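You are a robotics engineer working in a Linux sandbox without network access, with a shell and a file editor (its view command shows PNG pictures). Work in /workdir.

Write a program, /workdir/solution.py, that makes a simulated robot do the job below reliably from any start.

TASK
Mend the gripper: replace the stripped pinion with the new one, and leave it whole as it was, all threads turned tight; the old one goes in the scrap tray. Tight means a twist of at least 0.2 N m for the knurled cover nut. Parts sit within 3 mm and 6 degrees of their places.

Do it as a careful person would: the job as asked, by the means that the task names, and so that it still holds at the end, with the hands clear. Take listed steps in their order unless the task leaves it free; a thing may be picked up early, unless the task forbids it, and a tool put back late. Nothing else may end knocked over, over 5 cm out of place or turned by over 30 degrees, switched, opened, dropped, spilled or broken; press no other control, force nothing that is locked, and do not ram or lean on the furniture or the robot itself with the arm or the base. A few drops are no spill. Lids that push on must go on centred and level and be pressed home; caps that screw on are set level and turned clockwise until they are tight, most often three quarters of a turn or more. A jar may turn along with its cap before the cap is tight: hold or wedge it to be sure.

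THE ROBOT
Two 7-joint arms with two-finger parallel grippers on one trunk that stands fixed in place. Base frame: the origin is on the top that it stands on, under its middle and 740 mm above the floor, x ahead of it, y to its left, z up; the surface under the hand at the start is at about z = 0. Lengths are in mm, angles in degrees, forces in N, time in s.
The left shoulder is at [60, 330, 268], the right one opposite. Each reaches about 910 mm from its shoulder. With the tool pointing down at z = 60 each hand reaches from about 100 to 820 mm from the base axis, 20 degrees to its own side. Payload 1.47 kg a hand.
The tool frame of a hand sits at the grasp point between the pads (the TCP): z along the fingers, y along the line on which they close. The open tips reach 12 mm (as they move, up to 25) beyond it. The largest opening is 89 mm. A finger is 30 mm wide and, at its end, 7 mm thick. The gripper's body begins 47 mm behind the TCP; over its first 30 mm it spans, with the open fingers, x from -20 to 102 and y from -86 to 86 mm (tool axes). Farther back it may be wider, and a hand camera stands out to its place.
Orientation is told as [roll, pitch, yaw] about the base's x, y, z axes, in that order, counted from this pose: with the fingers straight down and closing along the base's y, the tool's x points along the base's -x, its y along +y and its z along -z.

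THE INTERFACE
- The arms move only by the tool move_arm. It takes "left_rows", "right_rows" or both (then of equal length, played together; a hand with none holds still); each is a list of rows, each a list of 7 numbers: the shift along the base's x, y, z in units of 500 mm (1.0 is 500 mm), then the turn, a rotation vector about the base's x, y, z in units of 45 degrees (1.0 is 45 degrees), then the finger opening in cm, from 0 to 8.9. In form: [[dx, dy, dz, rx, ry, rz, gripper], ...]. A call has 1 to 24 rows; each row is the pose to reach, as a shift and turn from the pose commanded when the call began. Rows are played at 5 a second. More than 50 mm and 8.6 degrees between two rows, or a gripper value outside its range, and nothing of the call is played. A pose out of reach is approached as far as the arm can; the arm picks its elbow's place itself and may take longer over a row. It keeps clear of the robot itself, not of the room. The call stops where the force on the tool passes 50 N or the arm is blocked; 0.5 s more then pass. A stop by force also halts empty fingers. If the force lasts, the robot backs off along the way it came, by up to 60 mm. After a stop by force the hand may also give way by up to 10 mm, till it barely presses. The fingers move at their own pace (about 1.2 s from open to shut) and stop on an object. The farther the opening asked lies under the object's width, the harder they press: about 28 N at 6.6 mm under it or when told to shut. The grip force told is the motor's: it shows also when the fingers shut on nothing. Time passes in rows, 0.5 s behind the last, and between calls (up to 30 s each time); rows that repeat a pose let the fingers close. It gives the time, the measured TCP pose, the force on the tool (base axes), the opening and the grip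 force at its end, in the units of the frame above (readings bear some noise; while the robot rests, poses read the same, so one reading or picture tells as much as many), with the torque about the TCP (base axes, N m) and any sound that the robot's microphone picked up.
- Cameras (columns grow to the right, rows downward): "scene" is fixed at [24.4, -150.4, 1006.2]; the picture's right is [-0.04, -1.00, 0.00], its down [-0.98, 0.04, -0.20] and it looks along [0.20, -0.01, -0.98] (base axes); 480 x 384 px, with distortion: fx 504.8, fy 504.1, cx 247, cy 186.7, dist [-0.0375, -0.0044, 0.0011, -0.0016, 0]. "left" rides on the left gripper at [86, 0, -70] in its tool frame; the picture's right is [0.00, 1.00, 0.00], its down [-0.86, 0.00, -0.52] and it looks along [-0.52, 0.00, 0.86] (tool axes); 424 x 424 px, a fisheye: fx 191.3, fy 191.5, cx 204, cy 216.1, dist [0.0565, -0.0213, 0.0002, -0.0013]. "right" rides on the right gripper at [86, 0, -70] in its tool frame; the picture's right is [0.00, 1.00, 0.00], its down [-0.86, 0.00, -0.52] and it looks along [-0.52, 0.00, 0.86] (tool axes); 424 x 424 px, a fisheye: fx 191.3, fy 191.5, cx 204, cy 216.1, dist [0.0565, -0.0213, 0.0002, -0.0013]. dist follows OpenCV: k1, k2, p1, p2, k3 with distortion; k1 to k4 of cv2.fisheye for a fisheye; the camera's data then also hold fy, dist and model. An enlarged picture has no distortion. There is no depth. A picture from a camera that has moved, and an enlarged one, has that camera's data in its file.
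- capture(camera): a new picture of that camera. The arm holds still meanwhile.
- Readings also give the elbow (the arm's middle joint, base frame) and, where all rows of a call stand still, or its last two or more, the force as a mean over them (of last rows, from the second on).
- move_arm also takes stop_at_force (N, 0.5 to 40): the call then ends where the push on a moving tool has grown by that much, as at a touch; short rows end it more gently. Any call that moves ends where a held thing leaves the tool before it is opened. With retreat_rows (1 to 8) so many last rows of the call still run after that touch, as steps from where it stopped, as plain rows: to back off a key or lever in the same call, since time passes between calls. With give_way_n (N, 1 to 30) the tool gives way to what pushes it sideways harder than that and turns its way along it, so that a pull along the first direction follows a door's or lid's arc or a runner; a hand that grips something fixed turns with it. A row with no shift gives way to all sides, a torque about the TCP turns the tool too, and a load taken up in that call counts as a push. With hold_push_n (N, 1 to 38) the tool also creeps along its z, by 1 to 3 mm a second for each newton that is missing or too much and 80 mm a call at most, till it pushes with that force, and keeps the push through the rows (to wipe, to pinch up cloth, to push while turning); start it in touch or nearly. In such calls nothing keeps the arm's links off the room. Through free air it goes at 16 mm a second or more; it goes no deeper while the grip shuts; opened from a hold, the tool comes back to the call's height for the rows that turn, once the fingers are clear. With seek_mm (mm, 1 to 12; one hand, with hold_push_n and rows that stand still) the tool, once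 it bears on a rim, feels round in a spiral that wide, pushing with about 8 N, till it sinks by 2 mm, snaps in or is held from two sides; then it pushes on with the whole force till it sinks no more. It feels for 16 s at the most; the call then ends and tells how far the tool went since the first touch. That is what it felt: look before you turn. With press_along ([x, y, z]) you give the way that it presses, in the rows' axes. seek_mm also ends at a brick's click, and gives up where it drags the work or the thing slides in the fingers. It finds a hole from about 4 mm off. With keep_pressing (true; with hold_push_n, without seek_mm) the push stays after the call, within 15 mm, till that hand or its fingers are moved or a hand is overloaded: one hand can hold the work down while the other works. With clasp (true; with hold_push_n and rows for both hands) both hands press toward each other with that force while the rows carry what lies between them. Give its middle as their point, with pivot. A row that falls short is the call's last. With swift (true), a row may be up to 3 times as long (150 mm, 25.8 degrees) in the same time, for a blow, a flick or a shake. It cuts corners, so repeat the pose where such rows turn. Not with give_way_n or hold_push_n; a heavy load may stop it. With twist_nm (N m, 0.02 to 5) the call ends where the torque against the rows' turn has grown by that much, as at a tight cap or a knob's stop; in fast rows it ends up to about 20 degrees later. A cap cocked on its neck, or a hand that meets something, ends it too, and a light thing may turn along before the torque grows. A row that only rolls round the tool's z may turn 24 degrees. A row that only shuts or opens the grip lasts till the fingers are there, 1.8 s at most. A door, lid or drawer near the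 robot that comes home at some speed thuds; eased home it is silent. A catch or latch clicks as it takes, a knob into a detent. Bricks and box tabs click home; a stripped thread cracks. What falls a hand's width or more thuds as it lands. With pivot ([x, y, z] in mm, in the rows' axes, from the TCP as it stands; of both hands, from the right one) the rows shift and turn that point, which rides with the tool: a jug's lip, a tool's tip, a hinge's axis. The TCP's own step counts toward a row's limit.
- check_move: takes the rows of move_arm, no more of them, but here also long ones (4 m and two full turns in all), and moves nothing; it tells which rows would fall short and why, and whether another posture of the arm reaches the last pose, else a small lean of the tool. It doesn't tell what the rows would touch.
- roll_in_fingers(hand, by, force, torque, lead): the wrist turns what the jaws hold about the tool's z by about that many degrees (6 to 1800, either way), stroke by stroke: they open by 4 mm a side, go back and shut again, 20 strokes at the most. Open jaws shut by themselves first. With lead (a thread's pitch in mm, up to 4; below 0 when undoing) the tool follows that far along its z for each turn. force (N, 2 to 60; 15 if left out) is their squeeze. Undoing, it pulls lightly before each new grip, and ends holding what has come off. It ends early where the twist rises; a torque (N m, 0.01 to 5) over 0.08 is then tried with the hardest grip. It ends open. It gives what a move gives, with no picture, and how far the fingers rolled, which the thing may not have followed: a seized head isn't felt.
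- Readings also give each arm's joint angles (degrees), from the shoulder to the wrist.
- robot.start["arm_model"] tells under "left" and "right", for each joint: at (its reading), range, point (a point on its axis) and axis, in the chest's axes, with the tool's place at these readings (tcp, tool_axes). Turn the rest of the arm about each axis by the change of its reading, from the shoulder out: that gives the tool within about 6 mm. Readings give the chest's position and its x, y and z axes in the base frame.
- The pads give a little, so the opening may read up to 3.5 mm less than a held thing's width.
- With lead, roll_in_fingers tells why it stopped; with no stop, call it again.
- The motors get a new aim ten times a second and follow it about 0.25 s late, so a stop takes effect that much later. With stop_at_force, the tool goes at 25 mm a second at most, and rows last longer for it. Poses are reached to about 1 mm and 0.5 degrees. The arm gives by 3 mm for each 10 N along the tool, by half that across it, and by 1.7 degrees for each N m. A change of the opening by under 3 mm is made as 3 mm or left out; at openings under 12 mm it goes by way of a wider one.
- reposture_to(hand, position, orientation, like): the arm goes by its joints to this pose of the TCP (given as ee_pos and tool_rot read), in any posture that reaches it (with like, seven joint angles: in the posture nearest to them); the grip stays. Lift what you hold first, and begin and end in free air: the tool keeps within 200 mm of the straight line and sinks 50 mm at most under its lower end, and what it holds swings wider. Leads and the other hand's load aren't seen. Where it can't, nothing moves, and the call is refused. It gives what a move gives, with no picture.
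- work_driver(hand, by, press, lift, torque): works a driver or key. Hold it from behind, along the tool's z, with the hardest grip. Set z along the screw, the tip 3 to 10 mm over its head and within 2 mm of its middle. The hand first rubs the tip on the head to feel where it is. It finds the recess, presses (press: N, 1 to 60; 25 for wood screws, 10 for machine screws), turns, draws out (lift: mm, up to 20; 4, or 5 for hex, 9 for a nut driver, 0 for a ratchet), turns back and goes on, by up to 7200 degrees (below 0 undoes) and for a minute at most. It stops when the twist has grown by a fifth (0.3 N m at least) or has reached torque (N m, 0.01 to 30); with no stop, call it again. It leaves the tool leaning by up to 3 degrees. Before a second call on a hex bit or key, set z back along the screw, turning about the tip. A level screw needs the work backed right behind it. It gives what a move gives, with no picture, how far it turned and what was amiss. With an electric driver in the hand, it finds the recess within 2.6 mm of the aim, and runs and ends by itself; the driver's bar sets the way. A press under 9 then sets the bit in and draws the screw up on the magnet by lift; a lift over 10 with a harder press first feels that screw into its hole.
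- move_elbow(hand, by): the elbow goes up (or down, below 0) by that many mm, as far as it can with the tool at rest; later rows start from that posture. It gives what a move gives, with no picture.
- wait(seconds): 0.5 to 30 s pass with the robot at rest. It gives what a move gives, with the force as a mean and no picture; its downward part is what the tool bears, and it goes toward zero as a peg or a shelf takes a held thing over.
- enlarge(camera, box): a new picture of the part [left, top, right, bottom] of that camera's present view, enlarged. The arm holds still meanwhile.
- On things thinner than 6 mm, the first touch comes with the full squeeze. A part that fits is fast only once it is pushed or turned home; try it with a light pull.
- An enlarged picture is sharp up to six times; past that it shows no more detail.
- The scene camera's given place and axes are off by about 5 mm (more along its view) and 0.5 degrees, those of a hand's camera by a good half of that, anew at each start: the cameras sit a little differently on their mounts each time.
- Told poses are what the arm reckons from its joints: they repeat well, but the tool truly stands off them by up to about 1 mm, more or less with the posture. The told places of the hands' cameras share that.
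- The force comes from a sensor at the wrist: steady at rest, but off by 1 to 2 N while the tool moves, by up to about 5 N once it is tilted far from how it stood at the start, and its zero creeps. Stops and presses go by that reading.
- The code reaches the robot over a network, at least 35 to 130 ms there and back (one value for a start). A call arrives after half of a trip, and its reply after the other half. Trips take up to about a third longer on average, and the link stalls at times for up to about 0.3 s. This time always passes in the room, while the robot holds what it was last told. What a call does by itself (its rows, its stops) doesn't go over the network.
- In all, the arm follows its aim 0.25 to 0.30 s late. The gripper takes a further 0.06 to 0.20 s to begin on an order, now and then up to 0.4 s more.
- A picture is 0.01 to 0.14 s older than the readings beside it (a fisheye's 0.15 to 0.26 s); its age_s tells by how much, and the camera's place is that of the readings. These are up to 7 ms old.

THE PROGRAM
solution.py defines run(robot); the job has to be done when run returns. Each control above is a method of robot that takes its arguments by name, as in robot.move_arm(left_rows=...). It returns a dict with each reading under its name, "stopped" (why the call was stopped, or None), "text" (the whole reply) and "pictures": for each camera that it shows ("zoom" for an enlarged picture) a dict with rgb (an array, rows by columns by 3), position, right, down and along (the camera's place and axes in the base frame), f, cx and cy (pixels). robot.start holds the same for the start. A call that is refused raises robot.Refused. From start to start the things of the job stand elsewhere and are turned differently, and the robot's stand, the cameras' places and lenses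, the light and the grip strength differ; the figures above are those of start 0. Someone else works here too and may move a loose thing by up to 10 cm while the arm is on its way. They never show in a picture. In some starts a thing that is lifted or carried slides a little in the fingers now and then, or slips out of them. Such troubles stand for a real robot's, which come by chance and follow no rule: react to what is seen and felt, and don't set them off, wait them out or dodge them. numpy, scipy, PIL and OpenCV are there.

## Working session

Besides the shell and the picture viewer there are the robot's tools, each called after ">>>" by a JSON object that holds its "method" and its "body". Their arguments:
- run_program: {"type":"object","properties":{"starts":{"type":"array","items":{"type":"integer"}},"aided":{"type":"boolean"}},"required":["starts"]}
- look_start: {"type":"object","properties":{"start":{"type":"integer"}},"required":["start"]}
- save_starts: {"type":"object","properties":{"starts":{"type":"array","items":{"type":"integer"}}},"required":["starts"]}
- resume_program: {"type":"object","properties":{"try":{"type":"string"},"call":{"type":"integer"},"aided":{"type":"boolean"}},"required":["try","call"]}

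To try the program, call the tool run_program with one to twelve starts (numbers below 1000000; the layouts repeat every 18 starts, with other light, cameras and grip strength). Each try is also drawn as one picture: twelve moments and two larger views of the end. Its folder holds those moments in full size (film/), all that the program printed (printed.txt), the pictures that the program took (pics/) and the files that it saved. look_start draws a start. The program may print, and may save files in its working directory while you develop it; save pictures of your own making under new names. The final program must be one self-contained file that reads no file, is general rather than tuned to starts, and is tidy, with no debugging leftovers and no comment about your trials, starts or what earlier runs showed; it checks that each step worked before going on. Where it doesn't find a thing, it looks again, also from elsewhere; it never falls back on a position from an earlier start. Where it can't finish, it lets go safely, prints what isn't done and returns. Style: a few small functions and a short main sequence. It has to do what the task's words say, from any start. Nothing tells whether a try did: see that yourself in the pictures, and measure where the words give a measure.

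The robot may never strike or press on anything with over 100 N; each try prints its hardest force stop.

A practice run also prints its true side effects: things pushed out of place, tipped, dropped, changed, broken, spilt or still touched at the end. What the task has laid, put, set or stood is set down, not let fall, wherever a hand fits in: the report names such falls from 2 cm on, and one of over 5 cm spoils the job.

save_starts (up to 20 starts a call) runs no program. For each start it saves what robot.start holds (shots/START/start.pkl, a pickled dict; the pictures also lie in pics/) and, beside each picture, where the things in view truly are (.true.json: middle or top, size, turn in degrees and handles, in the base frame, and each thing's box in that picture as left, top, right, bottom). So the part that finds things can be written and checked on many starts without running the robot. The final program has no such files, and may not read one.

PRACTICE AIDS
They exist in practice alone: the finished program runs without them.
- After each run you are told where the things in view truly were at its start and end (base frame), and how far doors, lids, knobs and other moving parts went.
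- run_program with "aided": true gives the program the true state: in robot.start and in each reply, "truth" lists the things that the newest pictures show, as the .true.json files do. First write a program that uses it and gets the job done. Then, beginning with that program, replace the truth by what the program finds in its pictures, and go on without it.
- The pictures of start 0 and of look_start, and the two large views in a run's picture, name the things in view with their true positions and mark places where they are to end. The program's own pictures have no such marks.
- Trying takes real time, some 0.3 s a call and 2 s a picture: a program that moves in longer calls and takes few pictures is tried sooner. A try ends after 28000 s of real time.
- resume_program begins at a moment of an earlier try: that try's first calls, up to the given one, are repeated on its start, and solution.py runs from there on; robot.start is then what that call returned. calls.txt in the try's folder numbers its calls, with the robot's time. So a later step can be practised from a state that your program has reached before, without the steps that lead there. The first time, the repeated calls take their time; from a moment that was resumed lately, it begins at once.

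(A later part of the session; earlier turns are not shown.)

```bash
cd /workdir/dev; cat src/b_see.py
```

```text
# ---------------------------------------------------------------- pictures

def camera_axes(pic):
    return np.column_stack([pic['right'], pic['down'], pic['along']])


def remounted(pic, mount):
    """The picture with its camera shifted and turned by the six numbers of mount, in its own axes."""
    axes = camera_axes(pic)
    right, down, along = (axes @ Rotation.from_rotvec(mount[3:], degrees=True).as_matrix()).T
    return dict(pic, position=pic['position'] + axes @ mount[:3], right=right, down=down, along=along)


def project(pic, points):
    """Column and row at which the picture shows points of the base frame."""
    x, y, z = np.moveaxis((points - pic['position']) @ camera_axes(pic), -1, 0)
    k = pic.get('dist')
    if pic.get('model') == 'fisheye':
        radius = np.hypot(x, y) + 1e-9
        angle = np.arctan2(radius, z)
        scale = angle * np.polyval([*k[::-1], 1], angle ** 2) / radius
        x, y = x * scale, y * scale
    else:
        x, y = x / np.maximum(z, 1), y / np.maximum(z, 1)
        if k is not None:
            r2 = np.minimum(x * x + y * y, 1)
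            scale = np.polyval([k[4], k[1], k[0], 1], r2)
            x, y = (x * scale + 2 * k[2] * x * y + k[3] * (r2 + 2 * x * x),
                    y * scale + 2 * k[3] * x * y + k[2] * (r2 + 2 * y * y))
    return np.stack([pic['cx'] + pic['f'] * x, pic['cy'] + pic.get('fy', pic['f']) * y], axis=-1)


def sample(image, pixels):
    """The image's values at a two-dimensional array of pixels; NaN outside it."""
    return cv2.remap(image, pixels.astype(np.float32), None, cv2.INTER_LINEAR, borderValue=(np.nan,) * 4)


def log_colour(pic, blur):
    return np.log(cv2.GaussianBlur(pic['rgb'].astype(np.float32), (0, 0), blur) + 10)


def pixels_per_mm(pic, place):
    return pic['f'] / np.linalg.norm(place - pic['position'])


def commonest(tints):
    warmth = np.nan_to_num(tints.sum(axis=1), nan=9)
    counts, edges = np.histogram(warmth, 160, (-0.4, 0.4))
    near = abs(warmth - edges[gaussian_filter1d(counts, 2).argmax()]) < 0.02
    return np.median(tints[near], axis=0) if near.any() else np.zeros(2)


class TopView:
    """A picture laid on a level plane, its colours counted from the table's as this view or another shows it."""

    def __init__(self, pic, centre, half=500, cell=2.0, table=None):
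        self.points, self.cell, self.eye = grid(centre, half, cell), cell, pic['position']
        colour = sample(log_colour(pic, 0.7), project(pic, self.points))
        sight = self.points - self.eye
        colour[sight @ pic['along'] < 0.45 * np.linalg.norm(sight, axis=-1)] = np.nan
        tint = colour[..., :2] - colour[..., 1:]
        self.table = commonest(tint.reshape(-1, 2)) if table is None else table
        self.tint = tint - self.table

    def cells(self, points):
        """Column and row at which the view shows points off its plane."""
        sight, corner = points - self.eye, self.points[0, 0]
        return (self.eye + sight * (corner - self.eye)[2] / sight[..., 2:] - corner)[..., 1::-1] / self.cell

    def silhouette(self, pieces):
        """The mask of convex pieces, each given by its corners."""
        canvas = np.zeros(self.points.shape[:2], np.uint8)
        for corners in pieces:
            cv2.fillConvexPoly(canvas, cv2.convexHull((16 * self.cells(corners)).astype(np.int32)), 1, shift=4)
        return canvas

    def mask(self, tint):
        return ((self.tint > tint[0]) & (self.tint < tint[1])).all(axis=-1)

    def hulls(self, tint, thinnest=8):
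        """The convex outlines of the patches of that tint, the largest first."""
        size = round(thinnest / self.cell) | 1
        brush = cv2.getStructuringElement(cv2.MORPH_ELLIPSE, (size, size))
        mask = cv2.morphologyEx(self.mask(tint).astype(np.uint8), cv2.MORPH_OPEN, brush)
        contours = cv2.findContours(mask, cv2.RETR_EXTERNAL, cv2.CHAIN_APPROX_SIMPLE)[0]
        hulls = [cv2.convexHull(contour)[:, 0] for contour in sorted(contours, key=cv2.contourArea, reverse=True)]
        return [self.points[hull[:, 1], hull[:, 0], :2].astype(np.float32) for hull in hulls]

    def patches(self, tint, half, least, most):
        """Poses, with y along the long side, of the patches of that tint whose size is within these factors."""
        found = []
        for hull in self.hulls(tint):
            middle, sides, angle = cv2.minAreaRect(hull)
            factors = np.sort(sides) / 2 / half[:2]
            if least < factors.min() and factors.max() < most:
                found.append(level([*middle, self.points[0, 0, 2]], angle + 90 * (sides[0] > sides[1])))
        return found


def spot_gearbox(pic, centre):
    """Rough pose of the closed gearbox: two nuts at their distance with the cover between them."""
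    view = TopView(pic, at_height(centre, COVER_TOP))
    covered = view.points[view.mask(COVER.tint)]
    nuts = [pose.place for pose in view.patches(NUT.tint, NUT.half, 0.5, 1.6)]
    for a, b in combinations(nuts, 2):
        middle = (a + b) / 2
        if abs(span(a, b) - 2 * STUD_OFFSET) < 10 and (span(covered, middle) < 25).sum() * view.cell ** 2 > 700:
            return level(middle, heading(b - a) + 90)
    return None


def spot_tray(pic, centre):
    view = TopView(pic, at_height(centre, 2 * TRAY_HALF[2] - 4))
    for pose in view.patches(TRAY_TINT, TRAY_HALF, 0.85, 1.25):
        return Box(level(at_height(pose.place, TRAY_HALF[2]), pose.yaw), TRAY_HALF)
    return None


def spot_leaflet(pic, centre):
    """The standing leaflet, from the edge of its sheet that rests on the table."""
    for hull in TopView(pic, at_height(centre, 0), half=600).hulls(PAPER_TINT)[:1]:
        corners = np.pad(cv2.approxPolyDP(hull, 15, True)[:, 0], ((0, 0), (0, 1)))
        sides = [(a, b) for a, b in zip(corners, np.roll(corners, -1, axis=0))
                 if abs(span(a, b) - 2 * LEAFLET_HALF[1]) < 50]
        for a, b in sorted(sides, key=lambda side: span((side[0] + side[1]) / 2, pic['position']))[:1]:
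            back = np.cross(b - a, UP)
            foot = level((a + b) / 2, heading(back * np.sign(back @ (corners.mean(axis=0) - a))))
            return Box(foot * leaning(LEAFLET_LEAN) * level([LEAFLET_HALF[0], 0, LEAFLET_HALF[2]]), LEAFLET_HALF)
    return None


def image_normals(pic, outline, pose):
    """Unit vectors across the outline's edges as they lie in the picture."""
    points, across = outline[:, 0], outline[:, 1]
    along = project(pic, pose(points + 0.1 * np.cross(across, UP))) - project(pic, pose(points))
    return along[:, ::-1] * [1, -1] / np.linalg.norm(along, axis=1, keepdims=True)


def best_match(pic, outline, poses, shifts, blur):
    """Of all poses and shifts, the one at which the outline lies best on edges, and how well (up to 1)."""
    pixels = max(0.8, blur * pixels_per_mm(pic, poses[0].place))
    down, right = np.gradient(log_colour(pic, pixels) * pixels, axis=(0, 1))
    best = (-1.0, poses[0])
    for pose in poses:
        at = project(pic, pose(outline[:, 0]) + shifts[:, None])
        gx, gy = sample(right, at), sample(down, at)
        nx, ny = image_normals(pic, outline, pose).T[..., None]
        across, along = np.linalg.norm(gx * nx + gy * ny, axis=-1), np.linalg.norm(gy * nx - gx * ny, axis=-1)
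        scores = np.nan_to_num((across - along) / (across + along + 0.03)).mean(axis=1)
        if scores.max() > best[0]:
            best = (scores.max(), Pose(pose.place + shifts[scores.argmax()], pose.turn))
    return best[1], best[0]


def edge_pixels(pic, outline, pose, band):
    """For each point of the outline, the pixel of the sharpest edge within the band and its weight."""
    offsets = np.linspace(-band - 0.3, band + 0.3, 41)
    at = project(pic, pose(outline[:, None, 0] + outline[:, None, 1] * offsets[:, None]))
    profiles = gaussian_filter1d(sample(log_colour(pic, 1.0), at), 1.5, axis=1, order=1)
    contrast = np.nan_to_num(np.linalg.norm(profiles, axis=-1)) / (offsets[1] - offsets[0])
    peak = (contrast * (abs(offsets) <= band)).argmax(axis=1)
    rows = np.arange(len(outline))
    strength = contrast[rows, peak]
    crest = (strength >= contrast[rows, peak - 1]) & (strength >= contrast[rows, peak + 1])
    return at[rows, peak], crest * strength / (strength + 0.1)


def misses(pic, outline, pose, edges):
    """How far, in mm, each point of the outline lies from its edge in the picture."""
    pixels, weights = edges
    error = (project(pic, pose(outline[:, 0])) - pixels) * image_normals(pic, outline, pose)
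    return error.sum(axis=1) * weights / pixels_per_mm(pic, pose.place)


def fit_outline(pic, outline, pose, doubt):
    """The pose near the given one that fits the edges; doubt is how far its x, y, z and yaw may be off."""
    def moved(change):
        return Pose(pose.place + change[:3], turned(change[3]) * pose.turn)

    def residuals(change, edges):
        return np.append(np.arcsinh(misses(pic, outline, moved(change), edges) / 0.08), change / doubt)

    change = np.zeros(4)
    for band in (1.2, 0.7, 0.45):
        change = least_squares(residuals, change, args=(edge_pixels(pic, outline, moved(change), band),)).x
    return moved(change)


def in_sight(eye, points, boxes):
    """Which of the points no box hides from a camera at that place."""
    probes = points + (eye - points) * np.linspace(0, 0.9, 60)[:, None, None]
    return np.all([box.distance(probes).min(axis=0) > 0 for box in boxes], axis=0)


def measure(pic, kind, guess, reach, depth=0.0, swing=0.0, hiders=()):
    """A part's pose and how well it fits, sought within reach (level), depth (in height) and swing (in yaw)."""
    core = Box(guess * level(kind.solids[-1][0]), 0.9 * np.array(kind.solids[-1][1]))
    outline = kind.outline[in_sight(pic['position'], guess(kind.outline[:, 0]), [core, *hiders])]
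    sight = guess.place - pic['position']
    step = max(0.6, reach / 12)
    heights = np.linspace(-depth, depth, 1 + 2 * int(np.ceil(depth / 2)))
    shifts = (grid(np.zeros(3), reach, step).reshape(-1, 1, 3) + heights[:, None] * sight / sight[2]).reshape(-1, 3)
    yaws = np.linspace(-swing, swing, 1 + 2 * int(np.ceil(swing * kind.half[1] / 50)))
    pose, _ = best_match(pic, outline, [guess * level(np.zeros(3), yaw) for yaw in yaws], shifts, step / 2)
    pose = fit_outline(pic, outline, pose, np.array([3, 3, 3 if depth else 0.001, 3 if swing else 0.001]))
    pose, score = best_match(pic, outline, [pose], np.zeros((1, 3)), 0.25)
    dev_fit(pic, kind, guess, pose, score, outline, dict(reach=reach, depth=depth, swing=swing, hiders=hiders))  #DEV
    return pose, score


def densest(views, masks, size, places):
    """Of the places, the one at which the views' masks show most of a thing of that size; None if they show little."""
    places = np.resize(places, (len(places) // 100 + 1, 100, 3))
    votes = np.nan_to_num([sample(cv2.GaussianBlur(mask.astype(np.float32), (0, 0), size / 4 / view.cell), view.cells(places))
                           for view, mask in zip(views, masks)]).reshape(len(views), -1)
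    best = np.sqrt(votes).sum(axis=0).argmax()
    dev_log('DENSEST', places.reshape(-1, 3)[best], votes[:, best])  #DEV
    return places.reshape(-1, 3)[best] if np.sort(votes[:, best])[-2] > 0.25 else None


def lying_pose(views, masks, kind, centre, floor):
    """The pose, any way up and near the centre, in which a part best covers the views' masks; None if it covers little."""
    def pose(numbers):
        turn = Rotation.from_euler('ZYZ', numbers[3:], degrees=True)
        free = Pose(centre + numbers[:3] - turn.apply(kind.bulk[0]), turn)
        return level(max(floor - kind.lowest(free), 0) * UP) * free

    def overlaps(pose):
        silhouettes = [view.silhouette(map(pose, kind.pieces)) for view in views]
        return np.array([[cv2.countNonZero(area) + 1, cv2.countNonZero(area & mask)] for area, mask in zip(silhouettes, masks)]).T

    def misfit(pose):
        areas, hits = overlaps(pose)
        oddness = min(kind.lowest(pose) - floor, 5) + min(pose.tilt, 100) / 40
        return (0.45 * areas - hits).mean() * views[0].cell ** 2 + 0.1 * kind.half[1] * oddness

    bounds = [(-0.9 * kind.half[1], 0.9 * kind.half[1])] * 3 + [(-200, 200), (-10, 190), (-100, 100)]
    best = pose(differential_evolution(lambda numbers: misfit(pose(numbers)), bounds, maxiter=100, tol=0.002, polish=False, seed=1).x)
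    areas, hits = overlaps(best)
    dev_lying(views, masks, kind, best, hits / areas, centre, floor)  #DEV
    return best if np.sort(hits / areas)[-2] > 0.6 else None


def calibrate(pics, rough):
    """The hand camera's true mounting and the gearbox's pose, from views of it at several yaws."""
    fits = [measure(pic, CLOSED, rough, reach=10, depth=6, swing=2) for pic in pics]
    views = [(pic, edge_pixels(pic, CLOSED.outline, pose, 0.5))
             for pic, (pose, score) in zip(pics, fits) if score > GOOD_FIT]
    if len(views) < 3:
        raise Trouble('the gearbox does not show clearly from close by')

    def gearbox(numbers):
        return level(rough.place + [*numbers[6:8], 0], rough.yaw + numbers[8])

    def residuals(numbers, scale):
        errors = [misses(remounted(pic, numbers[:6]), CLOSED.outline, gearbox(numbers), edges) for pic, edges in views]
        return np.append(np.arcsinh(np.concatenate(errors) / scale), numbers[:6] / [2, 2, 2, 0.2, 0.2, 0.2])

    numbers = np.zeros(9)
    for scale in (2.0, 0.25):
        numbers = least_squares(residuals, numbers, args=(scale,)).x
    return numbers[:6], gearbox(numbers)
```

```bash
cd /workdir/dev; cat src/c_hand.py
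```

```text
# ---------------------------------------------------------------- the robot

MAST_SOLIDS = [((0, 0, 0), (52, 52, 75)), ((25, 0, 95), (53, 27, 22)), ((-20, 0, 0), (45, 45, 1000))]
ARM_BASE_HALF = (64, 64, 345)
CAMERA_PLACE = (-86, 0, 70)
WRIST = 155              # the wrist turns this far to either side
REACH = (175, 690)       # from the shoulder, with the fingers down
STRETCH = 380            # nearer than this to the shoulder, the elbow swings out backward
LOW = 40                 # parts are carried this high over the table
CRUISE = 200             # the hand passes over the gearbox at this height
HIGH = 330               # and over everything at this one
LEANS = range(-60, 61, 10)   # the hand can lean this far, its camera down or up
IN_REACH, NO_POSTURE = 'every row is in reach', 'no clear posture'    # verdicts of check_move
TRIES = 5
STROKES = 16             # of the wrist on one nut, at the most
FIRST_TURN = 35          # after this turn a nut has taken its thread


class Hand:
    """One arm. A stop is its x, y, z, its yaw, counted as the wrist winds, and its lean about the closing line."""

    def __init__(self, robot, side):
        self.robot, self.side, self.sign = robot, side, 1 if side == 'left' else -1
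        self.shoulder = FLAT * np.add(robot.start['arm_model'][side]['point'][0], robot.start['chest position'])
        self.mount = np.zeros(6)     # correction of its camera's place
        self.slack = 13              # room left beside a part that it reaches for
        self.load = None             # the part in the fingers
        self.hold = None             # that part's pose in the hand
        self.read(robot.start)
        self.opening = min(self.width, 89)
        self.first_pose = self.pose

    def read(self, reply):
        angles = reply[self.side + '_tool_rot']
        self.pose = Pose(np.array(reply[self.side + '_ee_pos']), Rotation.from_euler('xyz', angles, degrees=True))
        self.joints = reply[self.side + '_joint angles']
        self.stop = self.stop_at(self.pose, self.sign * self.joints[6])
        self.width = reply[self.side + '_width']
        self.twist = reply[self.side + '_wrist_torque'][2]
        if self.load and self.width < self.load.width / 2:
            part, self.load = self.load, None
            below = level(at_height(self.pose.place, part.kind.height), (self.pose * self.hold).yaw)
            part.pose = part.seat if span(self.pose.place, part.seat.place) < 15 else below
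            dev_log('SLIPPED', part.kind.name, self.stop)  #DEV
            raise Slipped(f'the {part.kind.name} slipped out of the fingers')
        return reply

    def easy_yaw(self, place):
        """The yaw at which the wrist is in the middle of its range."""
        return heading(place[:3] - self.shoulder) + 180

    def winding(self, stop):
        return stop[3] - self.easy_yaw(stop)

    def stop_at(self, pose, winding=0.0):
        near = self.easy_yaw(pose.place) + winding
        lean = -np.degrees(np.arcsin(pose.turn.apply([1, 0, 0])[2]))
        return np.array([*pose.place, near + wrap(pose.yaw - near), lean * (abs(lean) > 4.5)])

    def stop_for(self, pose):
        """The stop, wound like the present one, at which the held part has that pose."""
        return self.stop_at(pose * self.hold.inverse(), self.winding(self.stop))

    def reaches(self, places, margin=0):
        distance = span(places, self.shoulder)
        return (distance > REACH[0] + margin) & (distance < REACH[1] - margin)

    def solids(self):
        """Fingers, their links, the camera, its counterpart, the gripper's body and the wrist."""
        pad = (self.width if self.load else self.opening) / 2
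        return [((0, pad + 6.5, 0), (15, 6.5, 25)), ((0, -pad - 6.5, 0), (15, 6.5, 25)),
                ((0, 0, 51), (20, pad + 42, 26)), ((-62, 0, 80), (45, 30, 33)), ((45, 0, 132), (20, 25, 26)),
                ((0, 0, 140), (40, 66, 63)), ((0, 0, 255), (110, 110, 50))]

    def body_points(self, with_load=True):
        boxes = boxes_at(level(np.zeros(3)), self.solids())
        if self.load and with_load:
            boxes += boxes_at(self.hold, self.load.kind.solids)
        return np.concatenate([box.points() for box in boxes])

    def rows(self, path):
        """The rows for a path. One with little turn also takes any stray tilt out of the hand."""
        changes = np.asarray(path) - self.stop
        start = self.pose if abs(changes[:, 3]).max() < 20 else pose_at(self.stop)
        rows = []
        for stop, change in zip(path, changes):
            turn = (pose_at(stop).turn * start.turn.inv()).as_rotvec(degrees=True) + 1e-9
            turn += 360 * round((change[3] - turn[2]) / 360) * np.sign(turn[2]) * turn / np.linalg.norm(turn)
            rows.append([*change[:3] / 500, *turn / 45, self.opening / 10])
        return {self.side + '_rows': np.array(rows).tolist()}

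    def check(self, path):
        return self.robot.check_move(**self.rows(path))['text']

    def can_follow(self, path):
        return IN_REACH in self.check(path)

    def play(self, path, **guards):
        """Plays one call; true if one of the guards ended it."""
        reply = self.read(self.robot.move_arm(**self.rows(path), **guards))
        if reply['stopped']:
            self.rest()
        if 'out of reach' in reply['text'] or (reply['stopped'] and not guards):
            raise Trouble(f"the {self.side} arm was held up: {reply['stopped'] or 'out of reach'}")
        return bool(reply['stopped'])

    def follow(self, *stops, step=45.0, **guards):
        path = spaced([self.stop, *stops], step, 7.5)
        return any(self.play(path[k:k + 24], **guards) for k in range(0, len(path), 24))

    def pursue(self, stops):
        """Follows a long way as far as the arm proves able to; true if that is to its end."""
        while stops:
            path = spaced([self.stop, *stops], 28 if self.load else 45, 7.5)
            if not self.can_follow(path[:24]):
                return False
            self.play(path[:24])
            self.straighten()
            stops = path[24:]
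        return True

    def rise(self, height, **options):
        return self.follow(raised(self.stop, height), **options)

    def is_held_back(self):
        """Pulls upward lightly; true if what the hand grips does not come along."""
        start = self.stop[2]
        return self.rise(9, step=1.2, stop_at_force=8) or self.stop[2] < start + 4

    def roll(self, angle, pace=23.5, **guards):
        """Turns on the spot, counter-clockwise from above, by pace degrees a row."""
        return self.play(spaced([self.stop, rolled(self.stop, angle)], 1, pace), **guards)

    def roll_room(self, direction):
        """How far the hand can turn on the spot in that direction."""
        most = WRIST - direction * self.winding(self.stop)
        for angle in np.arange(min(most, 2 * WRIST), 0, -15):
            if self.can_follow(spaced([self.stop, rolled(self.stop, direction * (angle + 4))], 1, 23.5)):
                return angle
        return 0.0

    def reposture(self, stop, like):
        self.read(self.robot.reposture_to(hand=self.side, position=stop[:3].tolist(), orientation=[0, 0, wrap(stop[3])],
                                          like=[float(angle) for angle in like]))

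    def straighten(self):
        """In free air, turns a shoulder that has drifted back in line with the hand, which keeps its place."""
        if abs(self.joints[2]) > 15 and self.stop[2] > CRUISE - 5 and not self.stop[4]:
            aside = heading(self.stop[:3] - self.shoulder)
            with suppress(self.robot.Refused):
                self.reposture(self.stop, [-self.sign * aside, self.joints[1], 0, self.joints[3], 0, self.joints[5],
                                           self.sign * self.winding(self.stop)])

    def stand(self, count=1, **options):
        self.read(self.robot.move_arm(**{self.side + '_rows': [[0, 0, 0, 0, 0, 0, self.opening / 10]] * count}, **options))

    def seek(self):
        """Presses the held part on lightly and feels round until it sinks."""
        self.stand(2, hold_push_n=5, seek_mm=4)
        self.rest()

    def fingers(self, opening):
        if abs(opening - self.opening) > 1:
            self.opening = opening
            self.stand()

    def open_for(self, part):
        self.fingers(part.width + 2 * self.slack)

    def shut_on(self, part):
        """Shuts the fingers as hard as they go; true if they stop at the part's width."""
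        self.fingers(0)
        return abs(self.width - part.width) < 4

    def release(self):
        part, self.load = self.load, None
        self.open_for(part)
        pose = self.pose * self.hold
        part.pose = level(pose(part.kind.bulk[0]) - part.kind.bulk[0], pose.yaw)
        return part

    def rest(self):
        self.read(self.robot.wait(seconds=0.5))

    def look(self, place=None, radius=0):
        """A picture of the whole view or, enlarged, of the surroundings of a place."""
        self.rest()
        if place is None:
            return remounted(self.robot.capture(camera=self.side)['pictures'][self.side], self.mount)
        lens, place = self.robot.start['pictures'][self.side], (self.first_pose * self.pose.inverse())(place)
        half = np.clip(radius * pixels_per_mm(lens, place), 36, 115)
        middle = np.clip(project(lens, place), half, len(lens['rgb']) - 1 - half)
        box = [int(value) for value in (*middle - half, *middle + half)]
        return remounted(self.robot.enlarge(camera=self.side, box=box)['pictures']['zoom'], self.mount)


def pose_at(stop):
    return Pose(stop[:3], turned(stop[3]) * pitched(stop[4]))


def raised(stop, height):
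    return stop + [0, 0, height, 0, 0]


def backed(stop, distance):
    return moved_to(stop, pose_at(stop)(distance * UP))


def rolled(stop, angle):
    return stop + [0, 0, 0, angle, 0]


def moved_to(stop, place):
    return np.append(place, stop[3:])


def with_height(stop, z):
    return raised(stop, z - stop[2])


def spaced(stops, step, turn):
    """The path through the stops, the first left out, in steps no longer than step and turn."""
    path = []
    for a, b in zip(stops, stops[1:]):
        count = max(np.linalg.norm(b[:3] - a[:3]) / step, np.linalg.norm((b - a)[3:] * [1, 1.5]) / turn)
        path.extend(np.linspace(a, b, 1 + int(np.ceil(count - 1e-6)))[1:])
    return path or [stops[-1]]


class Bench:
    """What is known of the things on the table."""

    def __init__(self, robot):
        self.robot = robot
        self.hands = [Hand(robot, 'left'), Hand(robot, 'right')]
        self.worker, self.helper = self.hands
        self.posts = boxes_at(level(np.zeros(3)), MAST_SOLIDS + [(hand.shoulder, ARM_BASE_HALF) for hand in self.hands])
        self.gearbox = self.tray = self.leaflet = None
        self.parts = []
        self.bad_grips = []

    def list_parts(self):
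        tight = [self.gearbox * level([0, y, 0]) for y in (STUD_OFFSET, -STUD_OFFSET)]
        shaft = self.gearbox * level((PINION_TOP - COVER_TOP) * UP)
        self.nuts = [Part(NUT, pose * level(THREAD_TURNS * THREAD_PITCH * UP), pose) for pose in tight]
        self.cover = Part(COVER, self.gearbox, self.gearbox)
        self.old, self.new = Part(OLD_PINION, shaft, shaft), Part(NEW_PINION, shaft, None)
        self.parts = [*self.nuts, self.cover, self.old, self.new]

    def backdrop(self):
        """All that lies behind the leaflet, where a wall may be."""
        depth = self.gearbox.inverse()(self.leaflet.pose.place)[1]
        return Box(self.gearbox * level([0, depth + np.sign(depth) * (LEAFLET_DEPTH + 500), 0]), (2000, 500, 2000))

    def obstacles(self, but=None):
        boxes = [self.tray] if self.tray and self.tray is not but else []
        if self.leaflet:
            boxes += [self.leaflet, self.backdrop()]
        if self.gearbox:
            boxes += boxes_at(self.gearbox, GEARBOX_SOLIDS)
        for part in self.parts:
            if part.pose and part is not but and all(hand.load is not part for hand in self.hands):
                boxes += boxes_at(part.pose, part.kind.solids)
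        return boxes

    def in_tray(self, place, margin=0):
        return bool(self.tray) and (abs(self.tray.pose.inverse()(place)[:2]) < np.array(TRAY_HALF[:2]) - margin).all()

    def floor(self, place):
        return TRAY_FLOOR * self.in_tray(place)

    def standing(self, kind, place, yaw):
        """The pose of a part that stands on the table or in the tray."""
        return level(at_height(place, self.floor(place) + kind.height), yaw)

    def gaps(self, hand, path, but=None, with_load=True):
        """For each obstacle and each post of the robot, how near the hand and its load come to it on that path."""
        body = hand.body_points(with_load)
        points = np.array([pose_at(stop)(body) for stop in path])
        gripper = points[:, body[:, 2] < 204]
        return np.array([box.distance(points).min() for box in self.obstacles(but)] +
                        [box.distance(gripper).min() for box in self.posts])

    def room(self, places):
        """How far places on the table are from everything."""
        return np.min([box.distance(at_height(places, 10)) for box in self.obstacles() + self.posts], axis=0)

    def hides(self, place, eye):
        """Whether the gearbox or the robot's posts stand between a place and a camera."""
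        boxes = [box for box in boxes_at(self.gearbox, GEARBOX_SOLIDS) + self.posts if box.distance(place) > 0]
        return not in_sight(eye, place[None], boxes)[0]

    def sightings(self, pic, part, least=0.4):
        """Where on the table the picture shows something like the part, or that share of it, the likeliest first."""
        kind = part.kind
        view = TopView(pic, at_height(self.gearbox.place, kind.height + kind.bulk[0][2]))
        hiders = [box for box in self.obstacles(but=part) + self.posts if box is not self.tray]
        found = [self.standing(kind, pose.place, pose.yaw) for pose in view.patches(kind.tint, kind.half, least, 1.8)
                 if in_sight(pic['position'], pose.place[None], hiders)[0] and any(hand.reaches(pose.place) for hand in self.hands)]
        return sorted(found, key=lambda pose: span(pose.place, (part.pose or self.gearbox).place))

    def notice(self, pic):
        """Follows the tray and the loose parts if the picture shows that they have been moved."""
        self.tray = spot_tray(pic, self.gearbox.place) or self.tray
        for part in self.parts:
            if part.pose is None or (part.pose.place[2] < 50 and all(hand.load is not part for hand in self.hands)):
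                for pose in self.sightings(pic, part, 0.85 if part.pose else 0.4)[:1]:
                    if part.pose is None or 20 < span(pose.place, part.pose.place) < 130:
                        dev_log('NOTICED', part.kind.name, part.pose and part.pose.place, pose.place)  #DEV
                        part.pose = pose


def route_to(hand, goal, height, turning, via=()):
    """The way to over a stop, round the shoulder and at that height. Turning is the share of its turn at each place."""
    corners = np.array([hand.stop[:3], *via, goal[:3]]) - hand.shoulder
    knots = np.cumsum([0, *span(corners[1:], corners[:-1]) + 1])
    way = np.linspace(0, knots[-1], len(turning))
    bearings = np.interp(way, knots, [wrap(heading(corner)) for corner in corners])
    places = hand.shoulder + turned(bearings).apply([1, 0, 0]) * np.interp(way, knots, span(corners, 0))[:, None]
    windings = np.interp(turning, [0, 1], [hand.winding(hand.stop), hand.winding(goal)])
    leans = np.interp(turning, [0, 1], [hand.stop[4], goal[4]])
    return np.column_stack([places + height * UP, bearings + 180 + windings, leans])


def lowered(bench, hand, route):
    """The route as low as it is clear, so that a part that slips has not far to fall."""
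    body = hand.body_points()
    points = np.array([pose_at(stop)(body) for stop in route])
    rises = np.max([LOW - points[..., 2], *(box.rise_over(points, 10) for box in bench.obstacles())], axis=(0, 2))
    return np.array([raised(stop, rise) for stop, rise in zip(route, maximum_filter1d(rises, 3))])


def routes(bench, hand, goal):
    """Ways to over a stop, the low ones first, the hand turning all along, at the beginning or at the end."""
    share = np.linspace(0, 1, 22)
    turnings = (share, np.clip(4 * share, 0, 1), np.clip(4 * share - 3, 0, 1))
    if hand.load and bench.leaflet:
        vias = [[pose([125, 0, 0])] for pose in any_yaw(bench.gearbox.place, 30, bench.gearbox.yaw)]
        ways = [lowered(bench, hand, route_to(hand, goal, 0, turning, via)) for via in [[], *vias] for turning in turnings]
        ways = [way for way in ways if way[:, 2].max() < HIGH and hand.reaches(way[1:-1, :3], -30).all()]
        yield from sorted(ways, key=lambda way: way[1:, 2] ** 2 @ (span(way[1:], way[:-1]) + 1))
    for height in sorted({max(height, goal[2]) for height in ((0, CRUISE, HIGH) if bench.leaflet else [HIGH])}):
        for turning in turnings:
            yield route_to(hand, goal, height, turning)


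def travel(bench, hand, goals, hover=0.0, but=None):
    """Brings the hand to hover over the first of the goals that it can get down to, and returns that goal."""
    hand.straighten()
    for goal in goals:
        near = backed(goal, hover)
        if bench.gaps(hand, spaced([raised(near, 60), near, goal], 15, 1), but).min() < 0.5:
            continue
        clear = (route for route in routes(bench, hand, near)
                 if (bench.gaps(hand, spaced(route, 30, 15)) > np.clip(bench.gaps(hand, route[:1]) - 2, 0.5, 8)).all())
        for route in islice(clear, 4):
            verdict = hand.check([*route, near, goal])
            if NO_POSTURE in verdict:
                break
            if IN_REACH in verdict and hand.pursue(list(route)) and hand.pursue([near]):
                return goal
    raise NoWay(f'the {hand.side} hand finds no way there')


def ranked(bench, hand, poses, but=None):
    """The stops for these poses of the hand: those with much room and little turning first."""
    def merit(stop):
        room = np.minimum(bench.gaps(hand, [stop, raised(stop, 30)], but), 20).sum()
        return room - 0.5 * span(stop[:3], middle) - 0.01 * abs(stop[3] - hand.stop[3]) - 0.015 * abs(hand.winding(stop))

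    middle = np.mean([pose.place for pose in poses], axis=0)
    stops = [hand.stop_at(pose) for pose in poses]
    return sorted((stop for stop in stops if abs(hand.winding(stop)) < WRIST), key=merit, reverse=True)


def any_yaw(place, step=15, first=0):
    return [level(place, first + yaw) for yaw in np.arange(0, 360, step)]


def withdraw(bench, hand):
    """Takes the hand up and away from the gearbox, to its own side."""
    bearing = heading(bench.gearbox.place - hand.shoulder)
    places = [hand.shoulder + turned(bearing + hand.sign * aside).apply([STRETCH, 0, HIGH + 70]) for aside in (70, 55, 40, 25, 10)]
    travel(bench, hand, chain.from_iterable(ranked(bench, hand, any_yaw(place, 45)) for place in places))


def park(bench, hand):
    """Puts an arm out to its side, with its shoulder turned away from the work."""
    y = hand.sign * max(430.0, hand.sign * bench.gearbox.place[1] + 300)
    hand.reposture(np.array([340, y, 500, -90 * hand.sign]), like=[70, -42, -62, 97, -38, 115, 100])
```

```bash
cd /workdir/dev; cat src/d_job.py
```

```text
# ---------------------------------------------------------------- looking round

def overviews(bench, hand, centre):
    """Pictures from high up: from over the centre first, then from places round it."""
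    for shift in ([0, 0, 0], [0, -170, 0], [0, 170, 0], [150, -170, 0], [150, 170, 0], [-100, 0, 0]):
        poses = [level(at_height(centre + shift, z), yaw) * level([ahead, 0, 0])
                 for yaw, ahead, z in product((0, 45, -45, 90, -90), (86, 0), (HIGH + 50, HIGH))]
        stops = [hand.stop_at(pose) for pose in poses if STRETCH - 30 < span(pose.place, hand.shoulder) < REACH[1]]
        try:
            travel(bench, hand, [stop for stop in stops if abs(hand.winding(stop)) < WRIST])
        except NoWay:
            continue
        yield hand.look()


def find_gearbox(bench):
    """Its rough pose: from the first pictures, or else from new ones."""
    ahead = np.array([300.0, 0, 0])
    first = bench.robot.start['pictures']
    for pic in chain((first[name] for name in ('left', 'right', 'scene')),
                     *(overviews(bench, hand, ahead + [0, 150 * hand.sign, 0]) for hand in bench.hands)):
        pose = spot_gearbox(pic, ahead)
        if pose:
            return pose
    raise Trouble('the gripper to be mended is not to be seen')


def views_round(bench, hand, centre, radius, height=CRUISE, aside=0):
    """Enlarged pictures of a place, with the camera on different sides of it."""
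    pics, outward = [], (centre - hand.shoulder) * FLAT
    easier = 75 * np.sign(STRETCH - span(outward, 0)) * outward / span(outward, 0)
    for winding, rise in ((-110, 40), (-35, 0), (40, 30), (115, 0)):
        poses = [level(at_height(centre + share * easier, z + rise), hand.easy_yaw(centre) + winding + off) * level([0, y, 0])
                 for share, y, z, off in product((0, 1, 2), (aside, -aside, 0), (height, CRUISE), (0, 20, -20, 40))]
        with suppress(NoWay):
            travel(bench, hand, [hand.stop_at(pose) for pose in poses if hand.reaches(pose.place)
                                 and not (aside and bench.hides(centre, pose(CAMERA_PLACE)))])
            pics.append(hand.look(centre, radius))
    return pics


def survey(bench):
    """Finds everything, chooses the arm that does the work and calibrates its camera."""
    for hand in bench.hands:
        hand.follow(with_height(hand.stop, HIGH + 70))
    bench.gearbox = find_gearbox(bench)
    if not bench.worker.reaches(bench.gearbox.place, STUD_OFFSET):
        bench.worker, bench.helper = bench.helper, bench.worker
    hand = bench.worker
    park(bench, bench.helper)
    for overview in overviews(bench, hand, bench.gearbox.place):
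        bench.gearbox = spot_gearbox(overview, bench.gearbox.place) or bench.gearbox
        bench.leaflet = spot_leaflet(overview, bench.gearbox.place) or bench.leaflet
        bench.notice(overview)
        if bench.tray and bench.leaflet:
            break
    if not bench.tray:
        raise Trouble('the scrap tray is not to be seen')
    hand.fingers(60)
    hand.mount, bench.gearbox = calibrate(views_round(bench, hand, bench.gearbox.place, 75), bench.gearbox)
    hand.slack = 5
    dev_log('CAL', hand.mount, bench.gearbox.place, bench.gearbox.yaw, 'tray', bench.tray.pose.place, 'leaflet', bench.leaflet and bench.leaflet.pose.place)  #DEV
    bench.list_parts()
    bench.notice(remounted(overview, hand.mount))


def sees(hand, part, reach):
    """Looks closely at where the part should be; true, and its pose is taken, if it stands there."""
    kind = part.kind
    pic = hand.look(part.pose.place - kind.height / 2 * UP, kind.half[1] + reach + 8)
    pose, score = measure(pic, kind, part.pose, reach, swing=min(kind.period / 2, 11.25))
    if score < GOOD_FIT or (kind is NUT and score < measure(pic, FLIPPED_NUT, pose, 5)[1]):
        return False
    part.pose = pose
    return True


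def sits_at(hand, part, place):
    """Lets go of the part and looks closely at it; true if it sits at that place on the gearbox."""
    hand.open_for(part)
    hand.rise(50)
    pic = hand.look(place, part.kind.half[1] + 16)
    pose, score = measure(pic, part.kind, level(place, part.pose.yaw), 4, depth=14, swing=min(part.kind.period / 2, 6))
    if score > GOOD_FIT:
        part.pose = pose
    sight = (place - pic['position']) / np.linalg.norm(place - pic['position'])
    across, along = np.linalg.norm(np.cross(pose.place - place, sight)), (pose.place - place) @ sight
    dev_log('SITS', part.kind.name, 'across', across, 'along', along)  #DEV
    if score < GOOD_FIT or across > 2 or abs(along) > 4:
        return False
    part.pose = level(place, pose.yaw)
    return True


def colour_masks(bench, hand, part, centre, radius, **viewpoint):
    """Views of a place from several sides, and where each shows the part's colour on no other part."""
    pics = views_round(bench, hand, centre, radius, **viewpoint)
    if len(pics) < 2:
        raise NoWay(f'the {hand.side} camera cannot be brought round the {part.kind.name}')
    table = TopView(hand.look(), centre).table
    views = [TopView(pic, centre, 1.2 * radius, radius / 120, table) for pic in pics]
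    others = [Box(box.pose, np.add(box.half, 1.5)).corners() for other in bench.parts
              if other.pose and other is not part and bench.cover not in (part, other)
              for box in boxes_at(other.pose, other.kind.solids)]
    return views, [view.mask(part.kind.tint) & ~view.silhouette(others) for view in views]


def locate(bench, hand, part):
    """Looks from afar, then closely, round where the part should be; true, and its pose is taken, if it lies there anyhow."""
    kind, centre = part.kind, at_height(part.pose.place, 50)
    places = (grid(centre * FLAT, 125, 5).reshape(-1, 1, 3) + np.arange(5, 125, 5)[:, None] * UP).reshape(-1, 3)
    places = places[np.all([box.distance(places) > 9 for box in bench.posts + [bench.leaflet] if box], axis=0)]
    centre = densest(*colour_masks(bench, hand, part, centre, 160), 2 * kind.half[1], places)
    if centre is None:
        return False
    close = colour_masks(bench, hand, part, centre, 1.3 * kind.half[1] + 20, height=centre[2] + 90, aside=120)
    pose = lying_pose(*close, kind, centre, bench.floor(centre))
    part.pose = pose or part.pose
    return bool(pose)


def guesses(bench, hand, part):
    """Where to look for a part: where it was, wherever a wider view shows something like it, and on the gearbox."""
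    centre = bench.gearbox.place
    if part.pose:
        centre = part.pose.place
        yield part.pose
    for pic in chain(overviews(bench, hand, centre), overviews(bench, hand, bench.gearbox.place)):
        bench.notice(pic)
        yield from bench.sightings(pic, part)[:2]
    yield part.seat


# ---------------------------------------------------------------- handling

def square_grips(bench, hand, part):
    """The stops at which the upright hand takes the standing part, the best first: the cover lengthwise if there is room."""
    def stops(step, backs):
        poses = any_yaw(part.pose.place + part.kind.grip * UP, step, part.pose.yaw)
        return ranked(bench, hand, [pose * level([back, 0, 0]) for back in backs for pose in poses], but=part)

    if part is bench.cover:
        yield from stops(180, [0])
    yield from stops(7.5, [0, -6] if part is bench.new else [0])


def righting(body, kind, hold):
    """How far from upright, at the best, a hand with these points can stand a part that is held so; its lean and height then."""
    options = []
    for lean in LEANS:
        pose, fingers = leaning(lean) * hold, leaning(lean)(body)[:, 2].min()
        fall = kind.lowest(pose) - fingers
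        options.append((pose.tilt + 0.05 * abs(lean) + 5 * max(fall - 12, 0), lean, -fingers - min(fall, 0)))
    return min(options)


def leaning_grips(bench, hand, part):
    """The stops at which the hand takes the part across its handle however it lies, those first that let it be righted."""
    handle, body = part.handle, hand.body_points()
    across, along, axis = handle.pose.turn.as_matrix().T
    lines = turned(np.arange(0, 360, 7.5)).apply([0, 1, 0])
    skews = abs(lines @ axis) if handle.round else np.linalg.norm(np.cross(lines, across), axis=1)
    yaws = 7.5 * np.flatnonzero(skews < skews.min() + 0.15)
    poses = []
    for end, lean, extra in product([0] if handle.round else [-38, 0, 38], (0, -20, 20, -30, 40, 60), (0, 6)):
        point = handle.pose.place + end * along
        sink = leaning(lean)([[15, 0, -25], [-15, 0, -25]])[:, 2].min()
        offset = leaning(lean) * level([-15 * np.sin(np.radians(lean)), 0, 14 + extra])
        offset.place[2] = max(offset.place[2], handle.corners()[:, 2].min() + 2 - point[2] - sink)
        poses += [level(point, yaw) * offset for yaw in yaws]

    def effort(stop):
        hold = pose_at(stop).inverse() * part.pose
        return max(righting(body, part.kind, hold)[0], 20) // 15, hold.tilt // 15

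    stops = ranked(bench, hand, poses, but=part)
    yield from sorted((stop for stop in stops if all(np.linalg.norm(stop - bad) > 15 for bad in bench.bad_grips)), key=effort)


def close_in(hand, goal):
    """Advances the open fingers to the stop or until they touch; false if that is well short of it."""
    hand.follow(backed(goal, 30))
    if not hand.follow(goal, step=4, stop_at_force=6):
        return True
    near = np.linalg.norm((hand.stop - goal)[:3]) < 7
    hand.follow(backed(hand.stop, 2 if near else 40))
    return near


def reach_for(bench, hand, part):
    """Brings the open fingers round the standing part; false if it does not stand where it was thought to."""
    def grips():
        return chain(square_grips(bench, hand, part), leaning_grips(bench, hand, part))

    hand.open_for(part)
    travel(bench, hand, (with_height(backed(stop, 50), CRUISE) for stop in grips()))
    if not sees(hand, part, 16):
        return False
    seen = part.pose
    goal = travel(bench, hand, grips(), hover=50, but=part)
    return sees(hand, part, 5) and close_in(hand, moved_to(goal, goal[:3] + part.pose.place - seen.place))


def reach_for_fallen(bench, hand, part):
    """The same for a part that has been seen to lie any way up, on the table or on something."""
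    pose = part.pose
    if pose.tilt < 15 and part.kind.lowest(pose) < bench.floor(pose.place) + 3:
        part.pose = bench.standing(part.kind, pose.place, pose.yaw)
        if reach_for(bench, hand, part):
            return True
        part.pose = pose
    hand.open_for(part)
    goal = travel(bench, hand, leaning_grips(bench, hand, part), hover=50, but=part)
    bench.bad_grips.append(goal)
    return close_in(hand, goal)


def lift(hand, part):
    """Draws the gripped part straight up; false if a light pull does not free it."""
    hold = hand.pose.inverse() * part.pose
    hand.load, hand.hold = part, Pose(hold.place * [1, 0, 1], hold.turn)
    start = hand.stop
    if hand.is_held_back() or hand.rise(part.kind.entry + 7, step=4, stop_at_force=12):
        hand.follow(start, step=4, stop_at_force=12)
        hand.load = None
    return hand.load is part


def pick_up(bench, hand, part):
    """Picks the part up from about where it is thought to be; false if it is not there or does not come."""
    bench.bad_grips = []
    for _ in range(TRIES):
        if part.pose.tilt > 0.1 or not reach_for(bench, hand, part):
            if not locate(bench, hand, part):
                break
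            if not reach_for_fallen(bench, hand, part):
                continue
        if hand.shut_on(part) and lift(hand, part):
            return True
        hand.fingers(max(hand.width, part.width) + 2 * hand.slack)
    return False


def take(bench, hand, part):
    """Finds the part and picks it up. What lies out of the hand's reach, the other arm brings nearer."""
    for guess in islice(guesses(bench, hand, part), 2 * TRIES):
        part.pose = guess
        if hand is bench.worker and not hand.reaches(guess.place):
            with_helper(bench, part, set_between)
        with suppress(NoWay):
            if pick_up(bench, hand, part):
                return
    raise Trouble(f'the {part.kind.name} could not be picked up')


def carry(bench, hand, part, deliver):
    """Takes the part and delivers it. One that is lost on the way is taken again; one held askew is first stood up."""
    for _ in range(2 * TRIES):
        try:
            if hand.load is not part:
                take(bench, hand, part)
            if hand.hold.tilt > 4 and deliver is not to_tray:
                set_aside(bench, hand)
            elif deliver(bench, hand):
                return
        except Slipped as slip:
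            print(slip)
    raise Trouble(f'the {part.kind.name} could not be brought to its place')


def with_helper(bench, part, deliver):
    withdraw(bench, bench.worker)
    carry(bench, bench.helper, part, deliver)
    withdraw(bench, bench.helper)
    park(bench, bench.helper)


def hover_over(bench, hand, spots, height, but=None):
    """Brings the held part that high over the first of the spots on which it can be stood; returns the stop for that."""
    _, lean, depth = righting(hand.body_points(with_load=False), hand.load.kind, hand.hold)
    offset = Pose(-at_height((leaning(lean) * hand.hold)(hand.load.kind.bulk[0]), -depth), pitched(lean))
    stops = (ranked(bench, hand, [pose * offset for pose in any_yaw(spot)], but)[:12 if lean else 6] for spot in spots)
    return travel(bench, hand, chain.from_iterable(stops), height, but)


def set_down(bench, hand, goal):
    """Lowers the held part until it touches and lets go; true if it is then seen standing there."""
    hand.follow(raised(goal, 16), step=28)
    if not hand.follow(raised(goal, -15), step=1.5, stop_at_force=3):
        raise Trouble(f'the {hand.load.kind.name} does not come to stand')
    part = hand.release()
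    part.pose = bench.standing(part.kind, part.pose.place, part.pose.yaw)
    hand.follow(backed(hand.stop, 50))
    return sees(hand, part, 10)


def free_spots(bench, hands, near):
    """Places on the table that these hands reach with ease, with much room and near that place, the best first."""
    spots = grid(at_height(bench.gearbox.place, 0), 400, 20).reshape(-1, 3)
    apart = [span(spots, hand.pose.place) > 270 for hand in bench.hands if not hand.load]
    spots = spots[np.all([spots[:, 0] > 90, *apart, *(hand.reaches(spots, 35) for hand in hands)], axis=0)]
    cramped = sum(np.maximum(STRETCH - span(spots, hand.shoulder), 0) for hand in hands)
    merit = np.minimum(bench.room(spots), 110) - 0.1 * span(spots, near) - 0.2 * cramped
    return spots[np.argsort(-merit)[:80:8]]


def set_aside(bench, hand, hands=None):
    for _ in range(TRIES):
        goal = hover_over(bench, hand, free_spots(bench, hands or [hand], hand.pose.place), LOW)
        bench.notice(hand.look())
        if bench.gaps(hand, [goal]).min() > 0:
            return set_down(bench, hand, goal)
    raise Trouble(f'there is no room for the {hand.load.kind.name}')


def set_between(bench, hand):
    return set_aside(bench, hand, bench.hands)


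def is_scrapped(bench, hand):
    """Whether a view from above shows the old pinion in the tray."""
    for pic in islice(overviews(bench, hand, bench.tray.pose.place), 2):
        bench.notice(pic)
        if any(bench.in_tray(pose.place) for pose in bench.sightings(pic, bench.old)):
            return True
    return False


def to_tray(bench, hand):
    for _ in range(TRIES):
        spots = [at_height(bench.tray.pose([x, y, 0]), TRAY_FLOOR) for x, y in product((0, 15, -15), (0, 30, -30))]
        goal = hover_over(bench, hand, [spot for spot in spots if hand.reaches(spot)], 100, but=bench.tray)
        bench.tray = spot_tray(hand.look(), goal[:3]) or bench.tray
        if bench.in_tray(goal[:3], 26):
            return set_down(bench, hand, goal) or is_scrapped(bench, hand)
    raise Trouble('the scrap tray is not to be found')


def see_hold(hand):
    """Measures how the part lies in the fingers; false if it does not show upright."""
    kind, guess = hand.load.kind, hand.pose * hand.hold
    pic = hand.look(guess.place - kind.height / 2 * UP, kind.half[1] + 14)
    pose, score = measure(pic, replace(kind, outline=kind.shaded), guess, 4, depth=8, swing=4 * (kind is COVER),
                          hiders=boxes_at(hand.pose, hand.solids()[:2]))
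    dev_log('HOLD', hand.hold.place, hand.hold.yaw, '->', (hand.pose.inverse() * pose).place, (hand.pose.inverse() * pose).yaw)  #DEV
    if score > GOOD_FIT:
        hold = hand.pose.inverse() * pose
        hand.hold = level(hold.place, hold.yaw)
    return score > GOOD_FIT


def touch_down(hand, goal):
    """Lowers the held part until it touches; returns how far over the goal the hand then is."""
    hand.follow(with_height(hand.stop, goal[2] - 5), step=1.2, stop_at_force=5)
    dev_log('TOUCH', hand.load.kind.name, 'off', hand.stop - goal)  #DEV
    return hand.stop[2] - goal[2]


def feel_home(hand, goal):
    """Lowers the held part, feeling for its shaft or studs and for the gaps of the racks; true if it goes on."""
    kind = hand.load.kind
    if touch_down(hand, goal) > 0.65 * kind.entry:
        hand.seek()
        dev_log('SEEK', kind.name, 'off', hand.stop - goal)  #DEV
    for yaw in (4, -8, 12, -16, 20):
        if kind is NEW_PINION and abs(hand.stop[2] - goal[2] - RACK_HEIGHT) < 3:
            hand.follow(hand.stop_for(hand.pose * hand.hold * level(2 * UP, yaw)))
            touch_down(hand, goal)
    return hand.stop[2] - goal[2] < 0.65 * kind.entry


def put_on(bench, hand, fit):
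    """Brings the held part over its seat and fits it from there; if that fails, the part is set aside."""
    part, kind = hand.load, hand.load.kind
    seats = any_yaw(part.seat.place, max(kind.period, 15), part.seat.yaw)
    stops = ranked(bench, hand, [seat * hand.hold.inverse() for seat in seats])
    hovers = [raised(stop, kind.entry + 16) for stop in stops
              if abs(hand.winding(stop)) < WRIST - FIRST_TURN * (kind is NUT) and bench.gaps(hand, [stop], with_load=False).min() > 0]
    if hovers:
        hover = travel(bench, hand, hovers)
        seat = level(part.seat.place, (pose_at(hover) * hand.hold).yaw)
        for _ in range(3):
            if not see_hold(hand):
                break
            goal = hand.stop_for(seat)
            hand.follow(raised(goal, kind.entry + 8))
            hand.follow(raised(goal, kind.entry + 3))
            if fit(hand, goal):
                return True
            hand.follow(with_height(hand.stop, hover[2]), step=8)
    set_aside(bench, hand)
    return False


def to_seat(bench, hand):
    """Puts the held pinion or cover on; true if it is then seen to sit there."""
    part = hand.load
    return put_on(bench, hand, feel_home) and sits_at(hand, hand.release(), part.seat.place)


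# ---------------------------------------------------------------- the nuts

def new_grip(hand, nut, turns, direction):
    """Grips the nut, so many turns up its thread, wound back for a stroke in that direction; returns its length."""
    top = at_height(nut.seat.place, COVER_TOP + THREAD_PITCH * np.clip(turns, 0, THREAD_TURNS))
    nut.pose = level(top)
    hand.open_for(nut)
    hand.roll(-direction * hand.roll_room(-direction))
    hand.follow(moved_to(hand.stop, top + NUT.grip * UP))
    stroke = hand.roll_room(direction)
    if not hand.shut_on(nut) or stroke < 150:
        raise Trouble('the nut cannot be turned')
    return stroke


def unscrew(bench, nut):
    """Turns the nut until a light pull lifts it, and keeps it in the fingers."""
    hand, turns = bench.worker, 0.0
    if not any(reach_for(bench, hand, nut) for _ in range(TRIES)):
        raise Trouble('the nut cannot be gripped')
    for _ in range(STROKES):
        stroke = new_grip(hand, nut, turns, 1)
        hand.roll(stroke)
        turns += stroke / 360
        nut.pose = level(hand.pose.place - NUT.grip * UP)
        if turns > THREAD_TURNS - 0.1 and lift(hand, nut):
            return
    raise Trouble('the nut does not come off')


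def start_thread(hand, goal):
    """Feels the held nut onto its stud and gives it a first turn; lets go, and is true, if it then withstands a pull."""
    touch_down(hand, goal)
    hand.seek()
    dev_log('SEEK nut off', hand.stop - goal)  #DEV
    hand.follow(hand.stop_for(hand.pose * hand.hold * level(np.zeros(3), -FIRST_TURN)))
    if not hand.is_held_back():
        return False
    nut = hand.release()
    hand.follow(moved_to(hand.stop, nut.seat.place + NUT.grip * UP))
    return True


def to_stud(bench, hand):
    return put_on(bench, hand, start_thread)


def run_down(hand, nut):
    """Turns the started nut until it bears on the cover; false if it never does."""
    turns = THREAD_TURNS
    for _ in range(STROKES):
        stroke = new_grip(hand, nut, turns, -1)
        hand.rise(-THREAD_PITCH)
        if hand.roll(-stroke, twist_nm=0.13):
            dev_log('BEARS in the stroke from', turns)  #DEV
            return True
        turns -= stroke / 360
        if turns < -2:
            break
    return False


def tighten(hand, nut):
    """Turns the nut until the pads slip, then grips it anew; true if it withstands a tight twist."""
    hand.roll(55 - new_grip(hand, nut, 0, -1), twist_nm=TOO_TIGHT)
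    hand.open_for(nut)
    hand.rest()
    idle = hand.twist
    hand.shut_on(nut)
    hand.rest()
    dev_log('TWIST idle', idle, 'gripped', hand.twist)  #DEV
    return hand.roll(-48, pace=4, twist_nm=max(TIGHT + idle - hand.twist, 0.1))


def fit_nut(bench, nut):
    """Puts the nut on and screws it down; true if it ends on the cover and tight."""
    hand = bench.worker
    for _ in range(TRIES):
        carry(bench, hand, nut, to_stud)
        tight = run_down(hand, nut) and any(tighten(hand, nut) for _ in range(TRIES))
        if sits_at(hand, nut, at_height(nut.seat.place, COVER_TOP)):
            return tight
        unscrew(bench, nut)
    return False


# ---------------------------------------------------------------- the job

def take_off_nuts(bench):
    for nut in bench.nuts:
        try:
            unscrew(bench, nut)
        except Slipped as slip:
            print(slip)
        carry(bench, bench.worker, nut, set_aside)


def take_off_cover(bench):
    carry(bench, bench.worker, bench.cover, set_aside)


def scrap_old_pinion(bench):
    try:
        carry(bench, bench.worker, bench.old, to_tray)
    except NoWay:
        carry(bench, bench.worker, bench.old, set_between)
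        with_helper(bench, bench.old, to_tray)


def fit_new_pinion(bench):
    carry(bench, bench.worker, bench.new, to_seat)


def fit_cover(bench):
    carry(bench, bench.worker, bench.cover, to_seat)


def fit_nuts(bench):
    if not all([fit_nut(bench, nut) for nut in bench.nuts]):
        raise Trouble('a nut does not get tight')


def check_tray(bench):
    if not is_scrapped(bench, bench.worker):
        scrap_old_pinion(bench)


def let_go(bench):
    """Sets down whatever is still held and takes the hands away."""
    for hand in bench.hands:
        try:
            if hand.load:
                set_aside(bench, hand)
            if hand is bench.worker and bench.gearbox:
                hand.fingers(min(hand.width + 10, 89))
                withdraw(bench, hand)
        except (Trouble, bench.robot.Refused) as trouble:
            print(f'The {hand.side} hand could not be taken away: {trouble}')


def run(robot):
    robot = DevRobot(robot)  #DEV
    bench = Bench(robot)
    steps = [survey, take_off_nuts, take_off_cover, scrap_old_pinion, fit_new_pinion, fit_cover, fit_nuts, check_tray]
    try:
        while steps:
            dev_log('==== STEP', steps[0].__name__)  #DEV
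            steps[0](bench)
            steps.pop(0)
    except (Trouble, robot.Refused) as trouble:
        dev_trace()  #DEV
        print(f'Stopped: {trouble}. Not done:', ', '.join(step.__name__.replace('_', ' ') for step in steps))
    let_go(bench)
```

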